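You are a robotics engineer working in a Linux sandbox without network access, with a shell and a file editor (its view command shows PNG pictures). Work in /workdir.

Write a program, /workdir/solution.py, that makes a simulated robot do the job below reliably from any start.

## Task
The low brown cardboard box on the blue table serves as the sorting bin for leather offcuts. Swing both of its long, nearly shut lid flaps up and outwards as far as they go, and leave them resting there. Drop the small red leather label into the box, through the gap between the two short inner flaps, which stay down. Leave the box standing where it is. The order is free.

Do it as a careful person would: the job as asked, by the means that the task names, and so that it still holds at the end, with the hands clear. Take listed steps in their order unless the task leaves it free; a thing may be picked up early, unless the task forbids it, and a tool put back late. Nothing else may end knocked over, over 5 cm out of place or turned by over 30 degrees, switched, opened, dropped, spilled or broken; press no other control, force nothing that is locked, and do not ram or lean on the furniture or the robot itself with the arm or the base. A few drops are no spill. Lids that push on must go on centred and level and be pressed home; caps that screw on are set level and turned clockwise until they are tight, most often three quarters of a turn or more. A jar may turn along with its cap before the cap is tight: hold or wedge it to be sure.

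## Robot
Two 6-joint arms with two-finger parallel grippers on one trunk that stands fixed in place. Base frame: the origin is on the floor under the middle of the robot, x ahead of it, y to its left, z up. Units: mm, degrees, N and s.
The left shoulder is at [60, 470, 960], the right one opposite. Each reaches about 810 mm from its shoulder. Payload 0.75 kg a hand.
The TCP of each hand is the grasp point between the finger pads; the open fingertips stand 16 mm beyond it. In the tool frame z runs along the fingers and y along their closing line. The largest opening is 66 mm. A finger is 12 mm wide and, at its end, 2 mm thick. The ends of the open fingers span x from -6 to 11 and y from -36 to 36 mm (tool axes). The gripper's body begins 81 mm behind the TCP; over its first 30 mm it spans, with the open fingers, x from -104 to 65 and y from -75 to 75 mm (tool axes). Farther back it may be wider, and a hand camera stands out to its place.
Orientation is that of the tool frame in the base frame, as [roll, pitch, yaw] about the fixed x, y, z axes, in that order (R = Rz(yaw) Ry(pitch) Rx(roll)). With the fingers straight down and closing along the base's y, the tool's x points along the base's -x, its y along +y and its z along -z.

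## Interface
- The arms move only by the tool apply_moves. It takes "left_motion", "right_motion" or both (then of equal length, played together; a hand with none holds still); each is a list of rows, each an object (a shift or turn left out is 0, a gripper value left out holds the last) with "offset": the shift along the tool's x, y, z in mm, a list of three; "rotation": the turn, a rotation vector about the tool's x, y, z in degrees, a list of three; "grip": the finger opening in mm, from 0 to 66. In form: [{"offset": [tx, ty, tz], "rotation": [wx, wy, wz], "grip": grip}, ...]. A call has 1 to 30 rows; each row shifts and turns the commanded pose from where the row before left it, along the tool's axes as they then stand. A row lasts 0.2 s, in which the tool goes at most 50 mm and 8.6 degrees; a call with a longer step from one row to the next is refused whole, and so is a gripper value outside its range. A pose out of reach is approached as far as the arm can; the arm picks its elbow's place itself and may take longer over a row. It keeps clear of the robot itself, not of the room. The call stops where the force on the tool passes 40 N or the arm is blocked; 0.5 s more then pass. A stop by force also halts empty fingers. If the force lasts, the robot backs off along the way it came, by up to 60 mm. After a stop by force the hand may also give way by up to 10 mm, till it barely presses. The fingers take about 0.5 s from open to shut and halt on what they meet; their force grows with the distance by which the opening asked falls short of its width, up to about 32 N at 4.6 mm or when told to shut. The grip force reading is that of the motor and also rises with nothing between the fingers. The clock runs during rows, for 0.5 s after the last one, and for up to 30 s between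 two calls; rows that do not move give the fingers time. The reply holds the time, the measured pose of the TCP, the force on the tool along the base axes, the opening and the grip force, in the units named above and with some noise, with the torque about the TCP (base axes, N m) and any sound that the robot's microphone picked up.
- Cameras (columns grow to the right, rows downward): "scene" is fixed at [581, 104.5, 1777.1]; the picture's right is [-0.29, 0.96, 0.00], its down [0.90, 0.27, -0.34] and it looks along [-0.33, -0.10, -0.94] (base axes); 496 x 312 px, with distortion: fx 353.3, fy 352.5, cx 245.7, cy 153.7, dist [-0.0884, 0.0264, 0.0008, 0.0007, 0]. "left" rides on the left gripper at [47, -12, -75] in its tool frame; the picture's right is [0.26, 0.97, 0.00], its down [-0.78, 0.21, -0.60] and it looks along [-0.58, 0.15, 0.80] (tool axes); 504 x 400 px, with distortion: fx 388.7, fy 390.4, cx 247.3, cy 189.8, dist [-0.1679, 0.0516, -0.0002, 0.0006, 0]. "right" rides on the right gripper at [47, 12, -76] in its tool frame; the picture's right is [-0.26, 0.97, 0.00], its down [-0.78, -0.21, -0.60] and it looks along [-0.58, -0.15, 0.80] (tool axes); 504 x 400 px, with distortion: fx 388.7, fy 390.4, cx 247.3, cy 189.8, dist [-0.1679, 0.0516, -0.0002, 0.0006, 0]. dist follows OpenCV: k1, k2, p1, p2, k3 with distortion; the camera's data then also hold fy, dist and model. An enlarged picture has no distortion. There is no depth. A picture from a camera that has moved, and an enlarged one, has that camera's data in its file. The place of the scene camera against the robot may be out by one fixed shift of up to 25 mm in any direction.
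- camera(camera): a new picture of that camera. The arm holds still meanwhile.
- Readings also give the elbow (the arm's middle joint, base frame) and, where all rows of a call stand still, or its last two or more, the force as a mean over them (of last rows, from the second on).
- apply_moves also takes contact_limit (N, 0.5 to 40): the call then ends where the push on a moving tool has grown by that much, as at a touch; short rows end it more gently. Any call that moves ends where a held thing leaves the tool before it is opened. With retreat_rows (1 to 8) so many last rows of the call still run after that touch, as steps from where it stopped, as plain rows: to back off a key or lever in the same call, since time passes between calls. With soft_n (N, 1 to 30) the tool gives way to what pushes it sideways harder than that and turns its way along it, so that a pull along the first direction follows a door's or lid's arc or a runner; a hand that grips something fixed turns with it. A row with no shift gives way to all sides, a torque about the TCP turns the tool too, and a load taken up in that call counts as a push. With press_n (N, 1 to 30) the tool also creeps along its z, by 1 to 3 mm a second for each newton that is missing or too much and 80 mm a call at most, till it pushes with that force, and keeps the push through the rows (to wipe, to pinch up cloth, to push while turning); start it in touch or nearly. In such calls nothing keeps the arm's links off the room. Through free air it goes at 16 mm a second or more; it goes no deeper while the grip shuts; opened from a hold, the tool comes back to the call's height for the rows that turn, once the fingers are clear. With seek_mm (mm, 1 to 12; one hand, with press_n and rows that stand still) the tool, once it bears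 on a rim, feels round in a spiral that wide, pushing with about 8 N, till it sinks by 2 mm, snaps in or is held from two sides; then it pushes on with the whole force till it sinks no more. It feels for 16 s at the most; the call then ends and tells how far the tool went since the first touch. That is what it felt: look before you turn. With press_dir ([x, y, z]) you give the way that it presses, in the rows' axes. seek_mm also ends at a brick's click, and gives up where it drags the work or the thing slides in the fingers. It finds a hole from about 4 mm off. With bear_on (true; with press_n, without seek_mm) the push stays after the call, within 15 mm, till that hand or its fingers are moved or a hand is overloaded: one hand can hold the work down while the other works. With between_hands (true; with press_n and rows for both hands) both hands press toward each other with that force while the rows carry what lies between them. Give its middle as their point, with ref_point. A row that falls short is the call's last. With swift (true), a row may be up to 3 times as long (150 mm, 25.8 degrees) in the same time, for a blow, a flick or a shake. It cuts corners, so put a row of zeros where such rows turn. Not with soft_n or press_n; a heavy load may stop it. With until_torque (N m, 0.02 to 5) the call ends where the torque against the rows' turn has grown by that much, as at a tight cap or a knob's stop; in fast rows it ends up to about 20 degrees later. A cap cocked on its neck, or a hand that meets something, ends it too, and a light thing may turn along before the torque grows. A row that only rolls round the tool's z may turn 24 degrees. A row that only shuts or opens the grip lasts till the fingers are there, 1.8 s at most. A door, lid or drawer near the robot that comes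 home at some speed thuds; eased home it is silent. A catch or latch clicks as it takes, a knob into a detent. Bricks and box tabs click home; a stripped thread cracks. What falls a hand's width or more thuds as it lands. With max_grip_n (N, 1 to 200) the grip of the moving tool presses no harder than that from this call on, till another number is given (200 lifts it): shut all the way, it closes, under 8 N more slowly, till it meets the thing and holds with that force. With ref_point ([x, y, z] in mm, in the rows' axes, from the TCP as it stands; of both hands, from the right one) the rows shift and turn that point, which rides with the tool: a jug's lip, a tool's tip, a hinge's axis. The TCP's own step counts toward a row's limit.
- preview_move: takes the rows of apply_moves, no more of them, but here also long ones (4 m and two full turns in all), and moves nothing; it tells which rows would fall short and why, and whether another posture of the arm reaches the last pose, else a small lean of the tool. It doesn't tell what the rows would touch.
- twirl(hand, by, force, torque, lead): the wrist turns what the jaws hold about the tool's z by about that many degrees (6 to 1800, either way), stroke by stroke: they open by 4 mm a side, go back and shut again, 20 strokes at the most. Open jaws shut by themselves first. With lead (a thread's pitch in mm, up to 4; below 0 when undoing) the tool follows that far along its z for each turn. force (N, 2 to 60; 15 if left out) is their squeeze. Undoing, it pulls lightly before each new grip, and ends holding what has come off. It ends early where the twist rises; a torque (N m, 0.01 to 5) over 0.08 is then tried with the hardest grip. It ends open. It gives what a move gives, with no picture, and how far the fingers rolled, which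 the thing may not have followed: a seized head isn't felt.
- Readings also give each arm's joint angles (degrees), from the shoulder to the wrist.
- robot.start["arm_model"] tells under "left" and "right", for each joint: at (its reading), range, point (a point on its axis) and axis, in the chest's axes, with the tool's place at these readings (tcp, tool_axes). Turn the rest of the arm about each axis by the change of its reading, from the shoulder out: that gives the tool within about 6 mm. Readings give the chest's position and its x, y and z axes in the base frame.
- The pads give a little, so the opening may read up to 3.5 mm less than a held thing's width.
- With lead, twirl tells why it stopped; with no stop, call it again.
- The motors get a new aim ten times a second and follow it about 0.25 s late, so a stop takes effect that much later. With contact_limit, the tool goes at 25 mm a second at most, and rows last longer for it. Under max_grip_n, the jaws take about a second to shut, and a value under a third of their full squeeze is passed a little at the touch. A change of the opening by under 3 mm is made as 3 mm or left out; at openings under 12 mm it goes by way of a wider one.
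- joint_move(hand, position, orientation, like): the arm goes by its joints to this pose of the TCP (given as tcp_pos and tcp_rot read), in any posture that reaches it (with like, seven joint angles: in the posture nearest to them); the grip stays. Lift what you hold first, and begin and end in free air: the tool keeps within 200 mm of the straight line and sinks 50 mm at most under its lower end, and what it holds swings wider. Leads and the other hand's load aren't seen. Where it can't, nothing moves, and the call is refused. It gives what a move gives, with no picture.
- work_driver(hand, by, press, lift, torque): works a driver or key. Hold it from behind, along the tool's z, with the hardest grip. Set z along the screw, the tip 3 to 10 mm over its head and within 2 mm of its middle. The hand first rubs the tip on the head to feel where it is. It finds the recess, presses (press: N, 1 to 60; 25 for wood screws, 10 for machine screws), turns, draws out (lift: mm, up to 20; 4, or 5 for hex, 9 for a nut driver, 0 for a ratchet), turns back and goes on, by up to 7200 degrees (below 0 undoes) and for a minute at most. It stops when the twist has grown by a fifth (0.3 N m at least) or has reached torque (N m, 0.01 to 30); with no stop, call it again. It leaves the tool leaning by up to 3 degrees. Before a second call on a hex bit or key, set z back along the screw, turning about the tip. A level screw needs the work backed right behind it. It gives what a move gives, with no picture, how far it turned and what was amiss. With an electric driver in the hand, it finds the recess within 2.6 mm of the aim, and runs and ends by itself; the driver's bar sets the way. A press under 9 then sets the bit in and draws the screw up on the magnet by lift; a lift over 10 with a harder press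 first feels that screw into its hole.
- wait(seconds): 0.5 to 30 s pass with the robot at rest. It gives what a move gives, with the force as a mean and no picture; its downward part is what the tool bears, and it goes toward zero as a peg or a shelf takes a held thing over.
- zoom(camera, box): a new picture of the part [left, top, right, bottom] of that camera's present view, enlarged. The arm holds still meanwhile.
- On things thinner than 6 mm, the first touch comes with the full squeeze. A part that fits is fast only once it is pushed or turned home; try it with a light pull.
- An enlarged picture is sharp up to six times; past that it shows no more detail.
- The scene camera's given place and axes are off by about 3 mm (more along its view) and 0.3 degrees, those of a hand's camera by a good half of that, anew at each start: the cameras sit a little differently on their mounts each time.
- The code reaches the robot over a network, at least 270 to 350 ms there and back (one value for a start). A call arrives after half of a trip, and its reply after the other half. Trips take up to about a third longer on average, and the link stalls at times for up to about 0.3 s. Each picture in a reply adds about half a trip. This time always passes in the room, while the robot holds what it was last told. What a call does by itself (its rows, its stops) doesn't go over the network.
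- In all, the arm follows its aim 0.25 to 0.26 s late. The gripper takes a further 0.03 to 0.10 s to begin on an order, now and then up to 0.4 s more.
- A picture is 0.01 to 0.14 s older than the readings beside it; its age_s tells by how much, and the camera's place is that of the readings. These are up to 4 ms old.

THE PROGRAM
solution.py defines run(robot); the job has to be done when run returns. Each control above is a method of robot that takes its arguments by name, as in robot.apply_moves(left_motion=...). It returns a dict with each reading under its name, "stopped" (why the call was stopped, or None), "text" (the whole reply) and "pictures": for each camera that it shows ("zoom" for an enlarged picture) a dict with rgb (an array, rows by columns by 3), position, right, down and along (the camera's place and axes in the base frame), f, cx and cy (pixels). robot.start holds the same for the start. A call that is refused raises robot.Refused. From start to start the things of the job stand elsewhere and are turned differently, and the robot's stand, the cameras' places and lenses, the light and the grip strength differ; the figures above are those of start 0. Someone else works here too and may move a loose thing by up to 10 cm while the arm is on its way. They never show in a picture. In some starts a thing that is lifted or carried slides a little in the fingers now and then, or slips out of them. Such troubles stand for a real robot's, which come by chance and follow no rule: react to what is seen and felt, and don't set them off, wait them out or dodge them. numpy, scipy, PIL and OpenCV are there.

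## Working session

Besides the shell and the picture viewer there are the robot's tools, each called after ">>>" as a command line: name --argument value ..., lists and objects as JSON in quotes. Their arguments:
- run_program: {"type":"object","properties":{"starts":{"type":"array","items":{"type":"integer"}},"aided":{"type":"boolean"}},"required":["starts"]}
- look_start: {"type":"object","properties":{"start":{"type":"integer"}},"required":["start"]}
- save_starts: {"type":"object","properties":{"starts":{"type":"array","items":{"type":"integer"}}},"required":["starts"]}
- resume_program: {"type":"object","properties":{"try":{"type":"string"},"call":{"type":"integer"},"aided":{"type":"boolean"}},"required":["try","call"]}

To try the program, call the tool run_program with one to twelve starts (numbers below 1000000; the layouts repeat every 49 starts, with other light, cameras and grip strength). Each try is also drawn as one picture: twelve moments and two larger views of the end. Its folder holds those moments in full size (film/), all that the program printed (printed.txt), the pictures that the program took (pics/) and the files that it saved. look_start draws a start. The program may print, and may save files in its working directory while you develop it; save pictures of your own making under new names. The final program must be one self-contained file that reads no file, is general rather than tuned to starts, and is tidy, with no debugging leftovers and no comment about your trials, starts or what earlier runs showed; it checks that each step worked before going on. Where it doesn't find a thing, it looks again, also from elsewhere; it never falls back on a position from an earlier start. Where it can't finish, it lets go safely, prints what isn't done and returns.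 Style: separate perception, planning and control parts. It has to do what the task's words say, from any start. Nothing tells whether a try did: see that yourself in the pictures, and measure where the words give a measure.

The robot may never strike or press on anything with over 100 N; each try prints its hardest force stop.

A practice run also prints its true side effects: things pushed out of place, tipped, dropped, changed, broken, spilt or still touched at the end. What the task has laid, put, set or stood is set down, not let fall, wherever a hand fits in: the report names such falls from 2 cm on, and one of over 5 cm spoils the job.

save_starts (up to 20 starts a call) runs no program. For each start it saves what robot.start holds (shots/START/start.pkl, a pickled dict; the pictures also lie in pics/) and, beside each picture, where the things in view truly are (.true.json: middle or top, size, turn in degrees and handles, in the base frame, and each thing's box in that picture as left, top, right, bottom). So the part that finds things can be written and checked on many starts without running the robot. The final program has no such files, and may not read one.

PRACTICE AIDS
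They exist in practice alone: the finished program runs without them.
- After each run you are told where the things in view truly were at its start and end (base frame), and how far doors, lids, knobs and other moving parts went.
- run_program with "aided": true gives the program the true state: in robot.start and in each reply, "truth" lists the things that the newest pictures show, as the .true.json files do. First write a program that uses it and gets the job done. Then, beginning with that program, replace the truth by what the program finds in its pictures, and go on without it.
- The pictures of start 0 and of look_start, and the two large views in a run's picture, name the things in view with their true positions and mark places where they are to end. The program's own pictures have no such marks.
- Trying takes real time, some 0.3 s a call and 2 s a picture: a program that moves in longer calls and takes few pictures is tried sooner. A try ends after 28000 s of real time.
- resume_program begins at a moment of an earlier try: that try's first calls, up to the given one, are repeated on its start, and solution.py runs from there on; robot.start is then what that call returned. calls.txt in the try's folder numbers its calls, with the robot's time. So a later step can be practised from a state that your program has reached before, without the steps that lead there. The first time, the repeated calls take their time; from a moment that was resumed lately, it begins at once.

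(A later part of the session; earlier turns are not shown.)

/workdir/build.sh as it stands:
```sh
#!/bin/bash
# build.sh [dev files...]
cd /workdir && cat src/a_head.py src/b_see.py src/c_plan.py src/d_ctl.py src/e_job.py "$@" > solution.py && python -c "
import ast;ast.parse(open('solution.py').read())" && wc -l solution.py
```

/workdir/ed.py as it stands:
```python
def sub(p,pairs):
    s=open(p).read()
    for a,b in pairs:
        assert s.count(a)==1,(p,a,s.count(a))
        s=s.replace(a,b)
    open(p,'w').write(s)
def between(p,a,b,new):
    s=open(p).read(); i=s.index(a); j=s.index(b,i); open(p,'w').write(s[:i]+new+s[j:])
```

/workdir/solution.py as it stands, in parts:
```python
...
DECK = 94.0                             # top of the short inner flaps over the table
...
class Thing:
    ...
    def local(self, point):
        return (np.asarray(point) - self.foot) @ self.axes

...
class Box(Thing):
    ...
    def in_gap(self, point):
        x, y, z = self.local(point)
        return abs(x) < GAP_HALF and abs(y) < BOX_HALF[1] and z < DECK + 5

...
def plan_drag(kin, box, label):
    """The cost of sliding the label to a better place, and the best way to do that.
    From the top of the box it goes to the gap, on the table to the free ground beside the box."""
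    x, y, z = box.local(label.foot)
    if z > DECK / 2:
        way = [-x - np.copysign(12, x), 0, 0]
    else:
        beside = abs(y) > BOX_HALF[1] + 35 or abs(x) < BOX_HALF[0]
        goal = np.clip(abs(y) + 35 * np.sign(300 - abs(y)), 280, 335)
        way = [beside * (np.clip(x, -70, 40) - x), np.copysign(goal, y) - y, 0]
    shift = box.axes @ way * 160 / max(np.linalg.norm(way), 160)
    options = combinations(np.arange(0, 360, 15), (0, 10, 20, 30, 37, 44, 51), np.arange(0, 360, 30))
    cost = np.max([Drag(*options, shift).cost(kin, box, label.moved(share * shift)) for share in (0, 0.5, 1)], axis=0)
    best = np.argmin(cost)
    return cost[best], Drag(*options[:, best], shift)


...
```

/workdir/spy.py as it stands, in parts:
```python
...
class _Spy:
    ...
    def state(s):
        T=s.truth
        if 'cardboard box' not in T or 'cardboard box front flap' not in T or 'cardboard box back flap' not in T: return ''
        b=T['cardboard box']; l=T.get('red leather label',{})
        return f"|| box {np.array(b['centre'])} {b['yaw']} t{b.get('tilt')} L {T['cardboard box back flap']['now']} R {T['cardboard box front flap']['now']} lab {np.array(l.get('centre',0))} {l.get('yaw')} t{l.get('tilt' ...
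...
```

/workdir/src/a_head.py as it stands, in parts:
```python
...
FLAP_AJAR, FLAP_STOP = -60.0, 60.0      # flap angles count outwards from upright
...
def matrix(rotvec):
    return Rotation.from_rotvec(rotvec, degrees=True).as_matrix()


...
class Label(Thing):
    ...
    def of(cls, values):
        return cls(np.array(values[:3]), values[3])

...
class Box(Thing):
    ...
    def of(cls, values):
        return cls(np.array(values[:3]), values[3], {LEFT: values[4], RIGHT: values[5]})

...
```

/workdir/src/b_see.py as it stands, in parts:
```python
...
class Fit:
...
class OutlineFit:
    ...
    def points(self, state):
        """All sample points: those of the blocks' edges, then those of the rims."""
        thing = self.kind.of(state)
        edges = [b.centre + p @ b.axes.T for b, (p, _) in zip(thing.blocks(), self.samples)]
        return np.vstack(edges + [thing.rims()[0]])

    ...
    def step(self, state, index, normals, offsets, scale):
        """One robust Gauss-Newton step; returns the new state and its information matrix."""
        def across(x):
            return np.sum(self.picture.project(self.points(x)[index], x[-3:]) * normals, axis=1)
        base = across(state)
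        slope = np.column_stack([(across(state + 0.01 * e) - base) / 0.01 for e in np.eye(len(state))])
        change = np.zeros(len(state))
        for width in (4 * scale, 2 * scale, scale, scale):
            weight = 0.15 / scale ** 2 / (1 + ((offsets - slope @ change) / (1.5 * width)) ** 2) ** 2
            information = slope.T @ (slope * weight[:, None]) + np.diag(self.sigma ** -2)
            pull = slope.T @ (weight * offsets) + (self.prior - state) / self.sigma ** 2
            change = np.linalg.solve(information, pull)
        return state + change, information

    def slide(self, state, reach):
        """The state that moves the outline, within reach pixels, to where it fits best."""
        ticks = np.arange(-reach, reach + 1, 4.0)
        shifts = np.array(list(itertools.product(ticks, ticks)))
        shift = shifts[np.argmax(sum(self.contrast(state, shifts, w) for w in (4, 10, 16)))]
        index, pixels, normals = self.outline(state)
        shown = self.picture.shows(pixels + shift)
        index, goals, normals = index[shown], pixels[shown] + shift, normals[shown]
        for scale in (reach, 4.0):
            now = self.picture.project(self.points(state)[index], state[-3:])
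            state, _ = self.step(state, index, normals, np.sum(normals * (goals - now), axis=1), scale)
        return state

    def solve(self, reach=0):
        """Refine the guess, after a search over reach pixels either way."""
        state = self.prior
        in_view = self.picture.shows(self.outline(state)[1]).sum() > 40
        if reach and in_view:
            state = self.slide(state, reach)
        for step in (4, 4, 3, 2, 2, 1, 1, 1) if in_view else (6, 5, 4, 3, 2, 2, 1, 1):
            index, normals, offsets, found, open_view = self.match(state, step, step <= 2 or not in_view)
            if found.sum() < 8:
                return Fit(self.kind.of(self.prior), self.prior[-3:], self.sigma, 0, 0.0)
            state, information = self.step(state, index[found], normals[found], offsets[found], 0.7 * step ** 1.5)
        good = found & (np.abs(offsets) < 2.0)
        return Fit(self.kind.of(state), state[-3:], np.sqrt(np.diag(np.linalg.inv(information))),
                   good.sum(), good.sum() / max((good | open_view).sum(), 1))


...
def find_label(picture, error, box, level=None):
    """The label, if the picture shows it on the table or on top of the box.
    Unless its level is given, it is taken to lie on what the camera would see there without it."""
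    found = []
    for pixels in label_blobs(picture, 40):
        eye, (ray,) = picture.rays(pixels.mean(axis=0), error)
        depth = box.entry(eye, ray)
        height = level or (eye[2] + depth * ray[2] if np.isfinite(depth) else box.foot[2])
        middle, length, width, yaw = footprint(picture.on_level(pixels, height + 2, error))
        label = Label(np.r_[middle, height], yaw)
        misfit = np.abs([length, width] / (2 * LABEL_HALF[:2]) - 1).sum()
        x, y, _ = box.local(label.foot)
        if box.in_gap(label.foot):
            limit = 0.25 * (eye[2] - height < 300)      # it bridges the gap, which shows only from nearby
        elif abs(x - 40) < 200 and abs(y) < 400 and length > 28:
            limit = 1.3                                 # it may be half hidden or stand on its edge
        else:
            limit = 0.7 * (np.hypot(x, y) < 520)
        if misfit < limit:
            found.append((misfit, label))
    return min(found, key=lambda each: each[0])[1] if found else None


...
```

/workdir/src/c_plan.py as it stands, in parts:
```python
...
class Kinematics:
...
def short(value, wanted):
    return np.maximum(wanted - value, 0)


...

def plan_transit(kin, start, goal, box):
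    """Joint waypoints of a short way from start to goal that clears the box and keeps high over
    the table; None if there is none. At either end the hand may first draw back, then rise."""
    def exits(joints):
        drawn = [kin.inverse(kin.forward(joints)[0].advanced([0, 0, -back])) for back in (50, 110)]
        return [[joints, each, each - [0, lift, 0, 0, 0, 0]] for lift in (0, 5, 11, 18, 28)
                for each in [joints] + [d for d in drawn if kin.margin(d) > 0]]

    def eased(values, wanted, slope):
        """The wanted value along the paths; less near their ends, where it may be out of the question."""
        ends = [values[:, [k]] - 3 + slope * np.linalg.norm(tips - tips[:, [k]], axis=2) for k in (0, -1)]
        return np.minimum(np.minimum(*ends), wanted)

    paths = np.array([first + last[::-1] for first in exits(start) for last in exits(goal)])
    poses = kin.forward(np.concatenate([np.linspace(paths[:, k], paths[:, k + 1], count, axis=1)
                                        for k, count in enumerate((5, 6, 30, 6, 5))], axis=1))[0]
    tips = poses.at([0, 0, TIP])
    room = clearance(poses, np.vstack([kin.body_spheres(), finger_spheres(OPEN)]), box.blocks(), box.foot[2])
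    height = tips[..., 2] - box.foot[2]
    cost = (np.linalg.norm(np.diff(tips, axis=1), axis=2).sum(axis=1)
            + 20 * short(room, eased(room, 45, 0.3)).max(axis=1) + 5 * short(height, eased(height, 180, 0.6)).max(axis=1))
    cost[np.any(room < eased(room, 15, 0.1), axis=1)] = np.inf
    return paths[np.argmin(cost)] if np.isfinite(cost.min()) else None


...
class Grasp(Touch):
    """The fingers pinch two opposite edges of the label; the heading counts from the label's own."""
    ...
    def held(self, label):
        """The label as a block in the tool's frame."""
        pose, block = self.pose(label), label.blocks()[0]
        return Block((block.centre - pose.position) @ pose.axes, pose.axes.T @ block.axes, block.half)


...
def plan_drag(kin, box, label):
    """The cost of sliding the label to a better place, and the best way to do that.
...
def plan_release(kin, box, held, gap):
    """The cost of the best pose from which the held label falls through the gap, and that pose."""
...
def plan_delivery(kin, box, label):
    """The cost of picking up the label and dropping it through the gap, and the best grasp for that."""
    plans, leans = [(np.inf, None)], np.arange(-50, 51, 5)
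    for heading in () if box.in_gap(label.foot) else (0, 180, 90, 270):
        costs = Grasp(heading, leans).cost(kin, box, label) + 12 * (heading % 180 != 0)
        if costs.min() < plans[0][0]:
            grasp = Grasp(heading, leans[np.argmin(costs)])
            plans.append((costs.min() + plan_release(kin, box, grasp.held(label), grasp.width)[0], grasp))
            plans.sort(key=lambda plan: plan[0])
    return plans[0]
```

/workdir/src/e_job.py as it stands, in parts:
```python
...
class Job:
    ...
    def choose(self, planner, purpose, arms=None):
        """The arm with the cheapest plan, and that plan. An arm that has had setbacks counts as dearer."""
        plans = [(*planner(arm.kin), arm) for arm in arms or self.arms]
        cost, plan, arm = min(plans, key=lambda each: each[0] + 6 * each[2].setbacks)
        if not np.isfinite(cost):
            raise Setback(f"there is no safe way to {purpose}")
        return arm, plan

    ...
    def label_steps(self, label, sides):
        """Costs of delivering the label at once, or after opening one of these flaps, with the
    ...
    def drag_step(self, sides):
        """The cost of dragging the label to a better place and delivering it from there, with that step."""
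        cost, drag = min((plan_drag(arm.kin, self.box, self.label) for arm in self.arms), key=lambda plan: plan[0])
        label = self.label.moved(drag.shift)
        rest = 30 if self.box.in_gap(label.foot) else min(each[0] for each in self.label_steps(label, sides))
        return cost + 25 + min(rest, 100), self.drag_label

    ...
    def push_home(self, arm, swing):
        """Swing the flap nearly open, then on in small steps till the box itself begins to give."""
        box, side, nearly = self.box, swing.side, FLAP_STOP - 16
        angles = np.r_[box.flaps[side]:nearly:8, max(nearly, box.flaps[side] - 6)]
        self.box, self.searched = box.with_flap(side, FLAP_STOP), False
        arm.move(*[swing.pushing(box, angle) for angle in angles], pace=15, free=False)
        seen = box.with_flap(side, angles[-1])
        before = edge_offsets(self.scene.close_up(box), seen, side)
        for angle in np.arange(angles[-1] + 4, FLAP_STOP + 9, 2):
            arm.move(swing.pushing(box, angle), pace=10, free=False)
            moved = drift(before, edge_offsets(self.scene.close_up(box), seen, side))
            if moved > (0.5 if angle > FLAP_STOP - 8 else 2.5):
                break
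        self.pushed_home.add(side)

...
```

>>> run_program --starts '[4,8,0]' --aided true

```text
start 4: the program ran to its end; ended at 61 s after 19 calls; force stops 0; side effects: none; picture: runs/023_start4/film.png
truly, at the start (base frame, mm): cardboard box front flap middle [461.0, -231.0, 947.0], turned to -60.3 degrees (shut -90.0, open 60.0); cardboard box back flap middle [477.0, -93.0, 947.0], turned to -60.3 degrees (shut -90.0, open 60.0); red leather label middle [443.0, -334.0, 821.0], turned -171.0 degrees; cardboard box middle [469.0, -162.0, 866.0], turned -7.0 degrees; cardboard box left flap middle [379.0, -151.0, 912.0], turned to -90.0 degrees (shut -90.0, open 60.0); cardboard box right flap middle [559.0, -173.0, 912.0], turned to -90.0 degrees (shut -90.0, open 60.0); eraser middle [640.0, 355.0, 826.0], turned -55.0 degrees; red pattern weight middle [626.0, 696.0, 847.0], turned -90.0 degrees
truly, at the end (base frame, mm): cardboard box front flap middle [461.0, -231.0, 947.0], turned to -60.3 degrees (shut -90.0, open 60.0); cardboard box back flap middle [477.0, -93.0, 947.0], turned to -60.3 degrees (shut -90.0, open 60.0); red leather label middle [443.0, -334.0, 821.0], turned -171.0 degrees; cardboard box middle [469.0, -162.0, 866.0], turned -7.0 degrees; cardboard box left flap middle [379.0, -151.0, 912.0], turned to -90.0 degrees (shut -90.0, open 60.0)
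truly, parts that move: cardboard box front flap turns from -90 (shut) to 60 (open) degrees: -60.3 at the start, -60.3 to -60.3 on the way, -60.3 at the end; cardboard box back flap turns from -90 (shut) to 60 (open) degrees: -60.3 at the start, -60.3 to -60.3 on the way, -60.3 at the end; cardboard box left flap turns from -90 (shut) to 60 (open) degrees: -90 at the start, -90 to -90 on the way, -90 at the end; cardboard box right flap turns from -90 (shut) to 60 (open) degrees: -90 at the start, -90 to -90 on the way, -90 at the end; sharpener crank turns from 0 (shut) to 360 (open) degrees: 0 at the start, 0 to 0 on the way, 0 at the end
Not done: the left flap is not fully open; the right flap is not fully open; the label has not been seen in the box.

start 8: the program ran to its end; ended at 30 s after 12 calls; force stops 0; side effects: none; picture: runs/023_start8/film.png
truly, at the start (base frame, mm): cardboard box front flap middle [557.0, 31.0, 947.0], turned to -60.3 degrees (shut -90.0, open 60.0); cardboard box back flap middle [557.0, 169.0, 947.0], turned to -60.3 degrees (shut -90.0, open 60.0); red leather label middle [526.0, -247.0, 821.0], turned -66.0 degrees; cardboard box middle [557.0, 100.0, 866.0], turned 0.0 degrees; cardboard box left flap middle [466.0, 100.0, 912.0], turned to -90.0 degrees (shut -90.0, open 60.0); cardboard box right flap middle [648.0, 100.0, 912.0], turned to -90.0 degrees (shut -90.0, open 60.0)
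truly, at the end (base frame, mm): cardboard box front flap middle [557.0, 31.0, 947.0], turned to -60.3 degrees (shut -90.0, open 60.0); cardboard box back flap middle [557.0, 169.0, 947.0], turned to -60.3 degrees (shut -90.0, open 60.0); red leather label middle [526.0, -247.0, 821.0], turned -66.0 degrees; cardboard box middle [557.0, 100.0, 866.0], turned 0.0 degrees
truly, parts that move: cardboard box front flap turns from -90 (shut) to 60 (open) degrees: -60.3 at the start, -60.3 to -60.3 on the way, -60.3 at the end; cardboard box back flap turns from -90 (shut) to 60 (open) degrees: -60.3 at the start, -60.3 to -60.3 on the way, -60.3 at the end; cardboard box left flap turns from -90 (shut) to 60 (open) degrees: -90 at the start, -90 to -90 on the way, -90 at the end; cardboard box right flap turns from -90 (shut) to 60 (open) degrees: -90 at the start, -90 to -90 on the way, -90 at the end
Not done: the left flap is not fully open; the right flap is not fully open; the label has not been seen in the box.

start 0: the program ran to its end; ended at 29 s after 12 calls; force stops 0; side effects: none; picture: runs/023_start0/film.png
truly, at the start (base frame, mm): cardboard box front flap middle [442.0, -65.0, 947.0], turned to -60.3 degrees (shut -90.0, open 60.0); cardboard box back flap middle [470.0, 71.0, 947.0], turned to -60.3 degrees (shut -90.0, open 60.0); red leather label middle [451.0, -197.0, 821.0], turned -38.0 degrees; cardboard box middle [456.0, 3.0, 866.0], turned -12.0 degrees; cardboard box left flap middle [367.0, 22.0, 912.0], turned to -90.0 degrees (shut -90.0, open 60.0); cardboard box right flap middle [545.0, -16.0, 912.0], turned to -90.0 degrees (shut -90.0, open 60.0)
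truly, at the end (base frame, mm): cardboard box front flap middle [442.0, -65.0, 947.0], turned to -60.3 degrees (shut -90.0, open 60.0); cardboard box back flap middle [470.0, 71.0, 947.0], turned to -60.3 degrees (shut -90.0, open 60.0); red leather label middle [451.0, -197.0, 821.0], turned -38.0 degrees; cardboard box middle [456.0, 3.0, 866.0], turned -12.0 degrees
truly, parts that move: cardboard box front flap turns from -90 (shut) to 60 (open) degrees: -60.3 at the start, -60.3 to -60.3 on the way, -60.3 at the end; cardboard box back flap turns from -90 (shut) to 60 (open) degrees: -60.3 at the start, -60.3 to -60.3 on the way, -60.3 at the end; cardboard box left flap turns from -90 (shut) to 60 (open) degrees: -90 at the start, -90 to -90 on the way, -90 at the end; cardboard box right flap turns from -90 (shut) to 60 (open) degrees: -90 at the start, -90 to -90 on the way, -90 at the end
Not done: the left flap is not fully open; the right flap is not fully open; the label has not been seen in the box.
```

```bash
cd /workdir && for d in runs/023*; do echo $d; grep -E "DISCOVER|SURVEY|plan|!!" $d/trace.txt | cut -c1-200; done
```

```text
runs/023_start0
[5]  DISCOVER 0.3 0 None || box [456.   3. 866.] -12.0 t0 L -60.3 R -60.3 lab [ 451. -197.  821.] -38.0 t0
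[5]  plan look right 
[7]  DISCOVER 3 0 [459.3  -2.1 813.8 -10.8 -60.3 -60. ] || box [456.   3. 866.] -12.0 t0 L -60.3 R -60.3 lab [ 451. -197.  821.] -38.0 t0
[10]  DISCOVER 0.3 1 [442.7  -5.2 824.7 -11.9 -60.1 -60.5] || box [456.   3. 866.] -12.0 t0 L -60.3 R -60.3 lab [ 451. -197.  821.] -38.0 t0
[12] SURVEY [442.6  -5.9 824.9 -12.  -59.5 -60.7] [ 436.3 -208.   824.9  -38.6] shift [0. 0. 0.] || box [456.   3. 866.] -12.0 t0 L -60.3 R -60.3 lab [ 451. -197.  821.] -38.0 t0
runs/023_start4
[5]  DISCOVER 0.3 0 None || box [ 469. -162.  866.] -7.0 t0 L -60.3 R -60.3 lab [ 443. -334.  821.] -171.0 t0
[5]  plan look left 
[7]  DISCOVER 3 0 None || box [ 469. -162.  866.] -7.0 t0 L -60.3 R -60.3 lab [ 443. -334.  821.] -171.0 t0
[9]  plan look right 
[12]  DISCOVER 3 0 [ 475.9 -170.9  824.6   -8.2  -60.2  -60.1] || box [ 469. -162.  866.] -7.0 t0 L -60.3 R -60.3 lab [ 443. -334.  821.] -171.0 t0
[17]  DISCOVER 0.3 1 [ 473.4 -171.6  816.8   -6.9  -60.3  -60.4] || box [ 469. -162.  866.] -7.0 t0 L -60.3 R -60.3 lab [ 443. -334.  821.] -171.0 t0
[19] SURVEY [ 475.3 -170.2  817.2   -6.9  -60.6  -60. ] [ 448.4 -342.9  817.2    8.5] shift [0. 0. 0.] || box [ 469. -162.  866.] -7.0 t0 L -60.3 R -60.3 lab [ 443. -334.  821.] -171.0 t0
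runs/023_start8
[5]  DISCOVER 0.3 0 None || box [557. 100. 866.] 0.0 t0 L -60.3 R -60.3 lab [ 526. -247.  821.] -66.0 t0
[5]  plan look right 
[7]  DISCOVER 3 0 [562.5  92.8 818.7  -1.8 -60.1 -60.5] || box [557. 100. 866.] 0.0 t0 L -60.3 R -60.3 lab [ 526. -247.  821.] -66.0 t0
[10]  DISCOVER 0.3 1 [548.1  97.2 823.7  -0.4 -60.2 -60.5] || box [557. 100. 866.] 0.0 t0 L -60.3 R -60.3 lab [ 526. -247.  821.] -66.0 t0
[12] SURVEY [548.   98.9 824.   -0.3 -60.6 -60.1] [ 515.9 -250.2  824.   -66.3] shift [0. 0. 0.] || box [557. 100. 866.] 0.0 t0 L -60.3 R -60.3 lab [ 526. -247.  821.] -66.0 t0
```

```bash
cd /workdir && python - <<'EOF'
from ed import *
sub('src/b_see.py',[('''        x, y, _ = box.local(label.foot)
        if box.in_gap(label.foot):
            limit = 0.25 * (eye[2] - height < 300)      # it bridges the gap, which shows only from nearby
        elif abs(x - 40) < 200 and abs(y) < 400 and length > 28:
            limit = 1.3                                 # it may be half hidden or stand on its edge
''','''        x, y, z = box.local(label.foot)
        if box.in_gap(label.foot):
            limit = 0.25 * (eye[2] - height < 300)      # it bridges the gap, which shows only from nearby
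        elif z < DECK - 5 and abs(x - 40) < 200 and abs(y) < 400 and length > 28:
            limit = 1.3                                 # beside the box it may be half hidden or stand on its edge
''')])
EOF
./build.sh && awk 'length>120{print FILENAME": "FNR": "length": "$0}' src/*.py; python -m pyflakes solution.py 2>&1 | head; python - <<'EOF'
import ast,re
s=open('/workdir/solution.py').read(); t=ast.parse(s)
names=set()
for n in ast.walk(t):
    if isinstance(n,(ast.FunctionDef,ast.ClassDef)): names.add(n.name)
    if isinstance(n,ast.Assign):
        for g in n.targets:
            for q in ast.walk(g):
                if isinstance(q,ast.Name): names.add(q.id)
                if isinstance(q,ast.Attribute): names.add(q.attr)
    if isinstance(n,ast.AnnAssign): names.add(n.target.id)
print([n for n in names if len(re.findall(r'\b'+n+r'\b',s))<2])
for n in ast.walk(t):
    if isinstance(n,ast.FunctionDef):
        used={q.id for q in ast.walk(n) if isinstance(q,ast.Name) and isinstance(q.ctx,ast.Load)}
        st={q.id for q in ast.walk(n) if isinstance(q,ast.Name) and isinstance(q.ctx,ast.Store)}|{a.arg for a in n.args.args}
        if st-used-{'_','self','cls'}: print(n.name,st-used-{'_','self','cls'})
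EOF
grep -n "spread" solution.py
```

```text
1444 solution.py
src/c_plan.py: 18: 123:         self.upper, self.fore, self.hand = np.linalg.norm([upper, points[5] - points[3], model["tcp"] - points[5]], axis=1)
src/c_plan.py: 105: 122:             + 20 * short(room, eased(room, 45, 0.3)).max(axis=1) + 5 * short(height, eased(height, 180, 0.6)).max(axis=1))
src/e_job.py: 134: 121:                 cost, step = min(self.label_steps(self.label, sides) + [self.drag_step(sides)], key=lambda each: each[0])
python3.13: No module named pyflakes
['spread', '__getitem__']
310:    spread: np.ndarray      # standard deviations of the thing's values and of the error
```

```bash
cd /workdir && python - <<'EOF'
import glob,re,numpy as np
E={'L':[],'R':[]}
for f in sorted(glob.glob('runs/01[5-9]*/trace.txt')+glob.glob('runs/02[0-2]*/trace.txt')):
    for l in open(f):
        if 'SURVEY' in l and '||' in l:
            v=np.array(l.split('SURVEY [')[1].split(']')[0].split(),float); m=re.search(r' L (\S+) R (\S+)',l)
            for k,a,t in (('L',v[4],float(m[1])),('R',v[5],float(m[2]))):
                if t>0:
                    E[k].append(a-t)
                    if abs(a-t)>3 or t<59: print(f[5:-10],k,a,t)
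for k in E: print(k,len(E[k]),np.percentile(E[k],[0,2,25,50,75,98,100]).round(1))
EOF
grep -h "drift" runs/02[12]*/trace.txt | awk '{printf "%s/%s/%s ", $3,$(NF-9),$(NF-7)}' | head -c 1500
```

```text
022_start154 L 55.1 60.0
022_start154 L 55.1 60.0
022_start154 L 55.2 60.0
L 213 [-4.9 -2.9 -0.7 -0.2  0.3  0.6  2.2]
R 52 [-1.5 -1.4 -0.9 -0.3  0.1  1.8  3. ]
0.03/53.8/-60.4 0.03/55.5/-60.4 0.03/57.8/-60.5 0.04/60.0/-60.5 2.25/60.0/-60.5 0.03/L/R 0.02/L/R 0.03/L/R 0.04/L/R 0.39/L/R 0.98/L/R 0.07/53.4/-60.4 0.10/56.1/-60.5 0.16/58.2/-60.5 0.21/59.9/-60.5 1.65/60.0/-60.6 0.02/L/R 0.02/L/R 0.02/L/R 0.02/L/R 0.02/L/R 0.02/L/R 0.03/L/R 2.00/L/R 0.04/45.4/-60.4 0.05/47.5/-60.4 0.07/49.6/-60.5 0.11/52.3/-60.5 0.12/53.3/-60.5 0.17/55.3/-60.5 0.24/57.1/-60.6 0.20/58.0/-60.6 0.65/60.0/-60.6 0.02/60.0/47.0 0.02/60.0/49.7 0.02/60.0/51.0 0.02/60.0/53.1 0.03/60.0/56.3 0.02/60.0/58.4 0.23/60.0/60.0 2.81/60.0/60.0 0.08/43.7/-60.4 0.11/46.2/-60.4 0.10/48.3/-60.5 0.13/50.0/-60.5 0.20/52.1/-60.5 0.24/54.2/-60.5 0.30/56.5/-60.6 0.30/58.5/-60.6 0.32/59.7/-60.6 1.05/60.0/-60.6 0.05/L/R 0.05/L/R 0.04/L/R 0.05/L/R 0.05/L/R 0.04/L/R 0.64/L/R 0.20/50.5/-60.4 0.14/51.5/-60.4 0.12/53.3/-60.5 0.09/56.2/-60.5 0.12/58.4/-60.5 0.12/60.0/-60.5 0.64/60.0/-60.6 0.07/60.0/51.7 0.06/60.0/53.1 0.09/60.0/54.6 0.09/60.0/56.0 0.07/60.0/58.5 0.07/60.0/60.0 0.55/60.0/60.0 0.04/52.4/-60.5 0.07/54.2/-60.5 0.04/57.4/-60.5 0.05/58.9/-60.5 0.05/60.0/-60.5 0.77/60.0/-60.6 0.04/L/R 0.02/L/R 0.03/L/R 0.04/L/R 0.62/L/R 0.10/52.3/-60.4 0.08/54.6/-60.5 0.13/57.4/-60.5 0.13/59.2/-60.5 1.01/60.0/-60.6 0.07/L/R 0.06/L/R 0.05/L/R 0.06/L/R 0.06/L/R 0.06/L/R 1.56/L/R 0.07/49.6/-60.4 0.13/51.6/-60.4 0.10/53.6/-60.5 0.10/55.8/-60.5 0.12/57.4/-60.5 0.17/60.0/-60.6 0.41/60.0/-60.6 0.67/60.0/-60.6 0.10/L/R 0.07/L/R 0.13/L/R 0.08/L/R 0.50/L/R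 0.07/53.3/-60.4 0.07/55.5/-60.4 0.11/57.2/-60.5 0.11/
```

```bash
cd /workdir && python - <<'EOF'
import glob,re,numpy as np
S=[]
for f in sorted(glob.glob('runs/01[3-9]*/trace.txt')+glob.glob('runs/02[0-2]*/trace.txt')):
    seq=[]
    for l in open(f):
        if ' drift ' in l and '||' in l:
            m=re.search(r' L (\S+) R (\S+)',l); seq.append((float(l.split('drift')[1].split()[0]),float(m[1]),float(m[2])))
        elif 'done open_flap' in l and seq:
            v=np.array(seq); k=1 if v[0,2]<0 else 2; seq=[]
            pre=v[v[:,k]<59.0,0]
            S.append((pre.max() if len(pre) else 0,f[5:-10],'LR'[k-1],v[0,k],v[-1,k],v[-1,0],len(v),' '.join('%.2f@%.0f'%(a[0],a[k]) for a in v)))
S.sort(reverse=True)
for s in S[:7]: print(*s)
print(len(S),'first',np.percentile([s[3] for s in S],[0,5,50,95,100]),'last',min(s[4] for s in S),'lastdrift',np.percentile([s[5] for s in S],[0,5,50,95,100]),'n',np.bincount([s[6] for s in S]))
for s in sorted(S,key=lambda s:s[3])[:4]: print(*s)
EOF
```

```text
0.36 015_start20 L 45.3 60.0 0.55 9 0.05@45 0.09@48 0.16@51 0.20@52 0.24@54 0.23@55 0.27@57 0.36@59 0.55@60
0.34 022_start192 L 42.9 60.0 0.5 10 0.07@43 0.09@44 0.10@48 0.15@49 0.18@51 0.26@53 0.30@54 0.31@57 0.34@58 0.50@60
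0.3 021_start103 L 43.7 60.0 1.05 10 0.08@44 0.11@46 0.10@48 0.13@50 0.20@52 0.24@54 0.30@56 0.30@58 0.32@60 1.05@60
0.3 018_start20 L 45.0 60.0 0.99 9 0.04@45 0.11@47 0.16@50 0.14@52 0.25@54 0.29@55 0.30@58 0.33@59 0.99@60
0.28 020_start27 L 45.3 60.0 3.26 10 0.07@45 0.09@48 0.16@50 0.16@52 0.17@54 0.23@57 0.28@58 0.31@60 0.44@60 3.26@60
0.25 013_start94 L 39.7 60.0 0.32 11 0.03@40 0.06@42 0.09@43 0.13@46 0.13@49 0.16@50 0.18@52 0.24@54 0.25@56 0.28@59 0.32@60
0.24 021_start102 L 45.4 60.0 0.65 9 0.04@45 0.05@48 0.07@50 0.11@52 0.12@53 0.17@55 0.24@57 0.20@58 0.65@60
84 first [39.6   44.915 50.6   54.27  57.4  ] last 60.0 lastdrift [0.32   0.53   1.41   3.6955 5.25  ] n [ 0  0  0  0  2 13 26 16 11  7  7  2]
0.24 014_start94 L 39.6 60.0 0.34 11 0.02@40 0.07@42 0.09@44 0.11@46 0.13@48 0.17@50 0.20@53 0.21@54 0.23@56 0.24@59 0.34@60
0.25 013_start94 L 39.7 60.0 0.32 11 0.03@40 0.06@42 0.09@43 0.13@46 0.13@49 0.16@50 0.18@52 0.24@54 0.25@56 0.28@59 0.32@60
0.34 022_start192 L 42.9 60.0 0.5 10 0.07@43 0.09@44 0.10@48 0.15@49 0.18@51 0.26@53 0.30@54 0.31@57 0.34@58 0.50@60
0.3 021_start103 L 43.7 60.0 1.05 10 0.08@44 0.11@46 0.10@48 0.13@50 0.20@52 0.24@54 0.30@56 0.30@58 0.32@60 1.05@60
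```

```bash
cd /workdir && grep -h " drift " runs/01[3-9]*/trace.txt runs/02[0-2]*/trace.txt | awk '{print $4}' | sort -n | awk '{a[NR]=$1} END{print NR,a[1],a[int(NR*.02)],a[int(NR/2)],a[NR]}'
python - <<'EOF'
from ed import *
sub('src/e_job.py',[('''        for angle in np.arange(angles[-1] + 4, FLAP_STOP + 9, 2):''','''        for angle in np.arange(angles[-1] + 4, FLAP_STOP + 13, 2):'''),
('moved > (0.5 if angle','moved > (0.9 if angle'),
('''        plans = [(*planner(arm.kin), arm) for arm in arms or self.arms]
        cost, plan, arm = min(plans, key=lambda each: each[0] + 6 * each[2].setbacks)
''','''        plans = [(*planner(arm.kin), arm) for arm in arms or self.arms]
        cost, plan, arm = cheapest((cost + 6 * arm.setbacks, plan, arm) for cost, plan, arm in plans)
'''),
('min(self.label_steps(self.label, sides) + [self.drag_step(sides)], key=lambda each: each[0])','cheapest(self.label_steps(self.label, sides) + [self.drag_step(sides)])'),
('min((plan_drag(arm.kin, self.box, self.label) for arm in self.arms), key=lambda plan: plan[0])','cheapest(plan_drag(arm.kin, self.box, self.label) for arm in self.arms)'),
('min(each[0] for each in self.label_steps(label, sides))','cheapest(self.label_steps(label, sides))[0]'),
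])
sub('src/c_plan.py',[('''        self.upper, self.fore, self.hand = np.linalg.norm([upper, points[5] - points[3], model["tcp"] - points[5]], axis=1)
''','''        links = [upper, points[5] - points[3], model["tcp"] - points[5]]
        self.upper, self.fore, self.hand = np.linalg.norm(links, axis=1)
'''),
('''            + 20 * short(room, eased(room, 45, 0.3)).max(axis=1) + 5 * short(height, eased(height, 180, 0.6)).max(axis=1))
''','''            + 20 * short(room, eased(room, 45, 0.3)).max(axis=1)
            + 5 * short(height, eased(height, 180, 0.6)).max(axis=1))
'''),
('''def plan_transit(''','''def cheapest(plans):
    """Of tuples that begin with a cost, the cheapest."""
    return min(plans, key=lambda plan: plan[0])


def plan_transit('''),
('''    plans, leans = [(np.inf, None)], np.arange(-50, 51, 5)
''','''    best, leans = (np.inf, None), np.arange(-50, 51, 5)
'''),
('''        if costs.min() < plans[0][0]:
            grasp = Grasp(heading, leans[np.argmin(costs)])
            plans.append((costs.min() + plan_release(kin, box, grasp.held(label), grasp.width)[0], grasp))
            plans.sort(key=lambda plan: plan[0])
    return plans[0]
''','''        if costs.min() < best[0]:
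            grasp = Grasp(heading, leans[np.argmin(costs)])
            best = cheapest([best, (costs.min() + plan_release(kin, box, grasp.held(label), grasp.width)[0], grasp)])
    return best
''')])
sub('src/b_see.py',[('''    spread: np.ndarray      # standard deviations of the thing's values and of the error
''',''),
('''"""One robust Gauss-Newton step; returns the new state and its information matrix."""''','''"""The state after one robust Gauss-Newton step."""'''),
('        return state + change, information\n','        return state + change\n'),
('state, _ = self.step(','state = self.step('),
('state, information = self.step(','state = self.step('),
('self.prior[-3:], self.sigma, 0, 0.0)','self.prior[-3:], 0, 0.0)'),
('''        return Fit(self.kind.of(state), state[-3:], np.sqrt(np.diag(np.linalg.inv(information))),
                   good.sum(), good.sum() / max((good | open_view).sum(), 1))
''','''        return Fit(self.kind.of(state), state[-3:], good.sum(), good.sum() / max((good | open_view).sum(), 1))
''')])
EOF
./build.sh && awk 'length>120{print FILENAME": "FNR}' src/*.py; sed -n 1,125p src/e_job.py
```

```text
584 89 113 150 204
1448 solution.py
# ============================================================================
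# The job
# ============================================================================

GRIP_FORCE = 10.0
MOST_STEPS = 30


class Job:
    """Looks, does the step that is due, parks the hand and looks again, till all is done."""

    def __init__(self, robot):
        self.robot, self.scene = robot, Camera(robot, "scene")
        self.arms = [Arm(robot, side) for side in (LEFT, RIGHT)]
        self.box = None
        self.pushed_home = set()            # flaps that have been pushed against their stops
        self.label = None                   # where it was last seen outside the box
        self.label_inside = False           # it has been seen lying in the box
        self.awkward_spot = None            # where the label could not be pinched
        self.searched = False               # for the label, in vain, since anything last changed

    # ---- looking ----

    def search_box(self):
        """Find the box with the scene camera; failing that, let the hand cameras show it where to look."""
        self.box = discover_box(self.scene.picture(None))
        for y in (0, -150, 150):
            hint = self.scout(Box.supposed(WORK_X, y)) if self.box is None else None
            if hint is not None:
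                self.box = discover_box(self.scene.picture(hint), [hint])
        if self.box is None:
            raise Setback("the box is not to be seen")
        for arm in self.arms:
            arm.camera.first_picture(self.box)

    def scout(self, supposed):
        """The box, if a hand camera sees it from high over its supposed place."""
        target = supposed.at([0, 0, DECK])
        arm, view = self.choose(lambda kin: plan_view(kin, supposed, target, 280, (0.4, 0, -1)), "look")
        with self.working(arm):
            arm.travel(view, supposed)
            return discover_box(arm.picture(None), askew=3)

    def survey(self):
        """With both hands parked, see how the box and its flaps stand and where the label is."""
        for arm in self.arms:
            arm.park(self.box)
        if self.box is None:
            self.search_box()
        overview = self.scene.picture(self.box)
        box = follow_box(overview, self.box).thing
        fit = measure_flaps(self.scene.close_up(box), box)
        if not fit.holds(80):
            raise Setback("the box is not plain to see")
        self.box = fit.thing
        self.label = find_label(overview, NO_ERROR, self.box) or self.label
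        self.label_inside &= self.label is None

    def confirm_box(self):
        """Before a hand goes near the box, make sure that it has not been moved."""
        fit = follow_box(self.scene.picture(self.box), self.box)
        if fit.holds(50) and np.linalg.norm(fit.thing.foot - self.box.foot) > 15:
            self.box = fit.thing
            raise Setback("the box has been moved")

    def sight_box(self, arm, picture, doubt):
        """Locate the box, known to within about doubt mm, in a picture of the hand camera."""
        sigma = [doubt] * 3 + [0.4, 1, 1] + [min(doubt / 4, 3)] * 3
        fit = OutlineFit(picture, self.box, arm.error, sigma).solve(4 * doubt)
        change = fit.thing.foot - self.box.foot
        if not fit.holds(30) or np.linalg.norm(self.scene.shift + change) > 50:
            raise Setback("the hand camera does not find the box where it was")
        self.box, arm.error = fit.thing, fit.error
        self.scene.shift = self.scene.shift + change
        self.label = self.label and self.label.moved(change)

    def glance(self, arm, doubt):
        """A picture from a place that may show too little of the box to locate it better."""
        picture = arm.picture(self.box)
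        with suppress(Setback):
            self.sight_box(arm, picture, doubt)
        return picture

    def sight_label(self, arm, doubt):
        """Whether the hand camera shows the label lying flat within about doubt mm of its place; locate it if so."""
        sigma = [doubt] * 3 + [doubt / 2] + [min(doubt / 3, 3)] * 3
        fit = OutlineFit(arm.picture(self.box), self.label, arm.error, sigma).solve(12)
        if fit.holds(45):
            self.label, arm.error = fit.thing, fit.error
        return fit.holds(45)

    def look_for_label(self, arm):
        """Whether the hand camera sees the label from where it is, in the box or outside."""
        picture = self.glance(arm, 10)
        self.label_inside = shows_label_inside(picture, arm.error, self.box)
        self.label = None if self.label_inside else find_label(picture, arm.error, self.box)
        return self.label_inside or self.label is not None

    def search_label(self):
        """Look into the gap from several sides, and all round the box."""
        uncovered = 60 * sum(side for side in (LEFT, RIGHT) if self.box.flaps[side] > 0)
        inside = [([0, uncovered, DECK + 5], 120, (slope, 0, -1)) for slope in (0, 0.6, -0.6, 1.2, -1.2)]
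        outside = [([x, y, 5], 260, (0, slope, -1)) for x, y, slope in (
            (0, -165, 0.8), (0, -280, 0), (-220, -150, 0), (220, -150, 0), (0, 200, -0.8),
            (-220, 100, 0), (220, 100, 0), (0, -420, 0))]
        self.searched = True
        for spot, distance, way in inside[:1] + outside[:1] + inside[1:] + outside[1:]:
            with suppress(Setback):
                arm, view = self.choose(lambda kin: plan_view(kin, self.box, self.box.at(spot), distance, way), "look")
                with self.working(arm):
                    arm.travel(view, self.box, grip=OPEN)
                    if self.look_for_label(arm):
                        return

    # ---- deciding ----

    def choose(self, planner, purpose, arms=None):
        """The arm with the cheapest plan, and that plan. An arm that has had setbacks counts as dearer."""
        plans = [(*planner(arm.kin), arm) for arm in arms or self.arms]
        cost, plan, arm = cheapest((cost + 6 * arm.setbacks, plan, arm) for cost, plan, arm in plans)
        if not np.isfinite(cost):
            raise Setback(f"there is no safe way to {purpose}")
        return arm, plan

    def shut_flaps(self):
```

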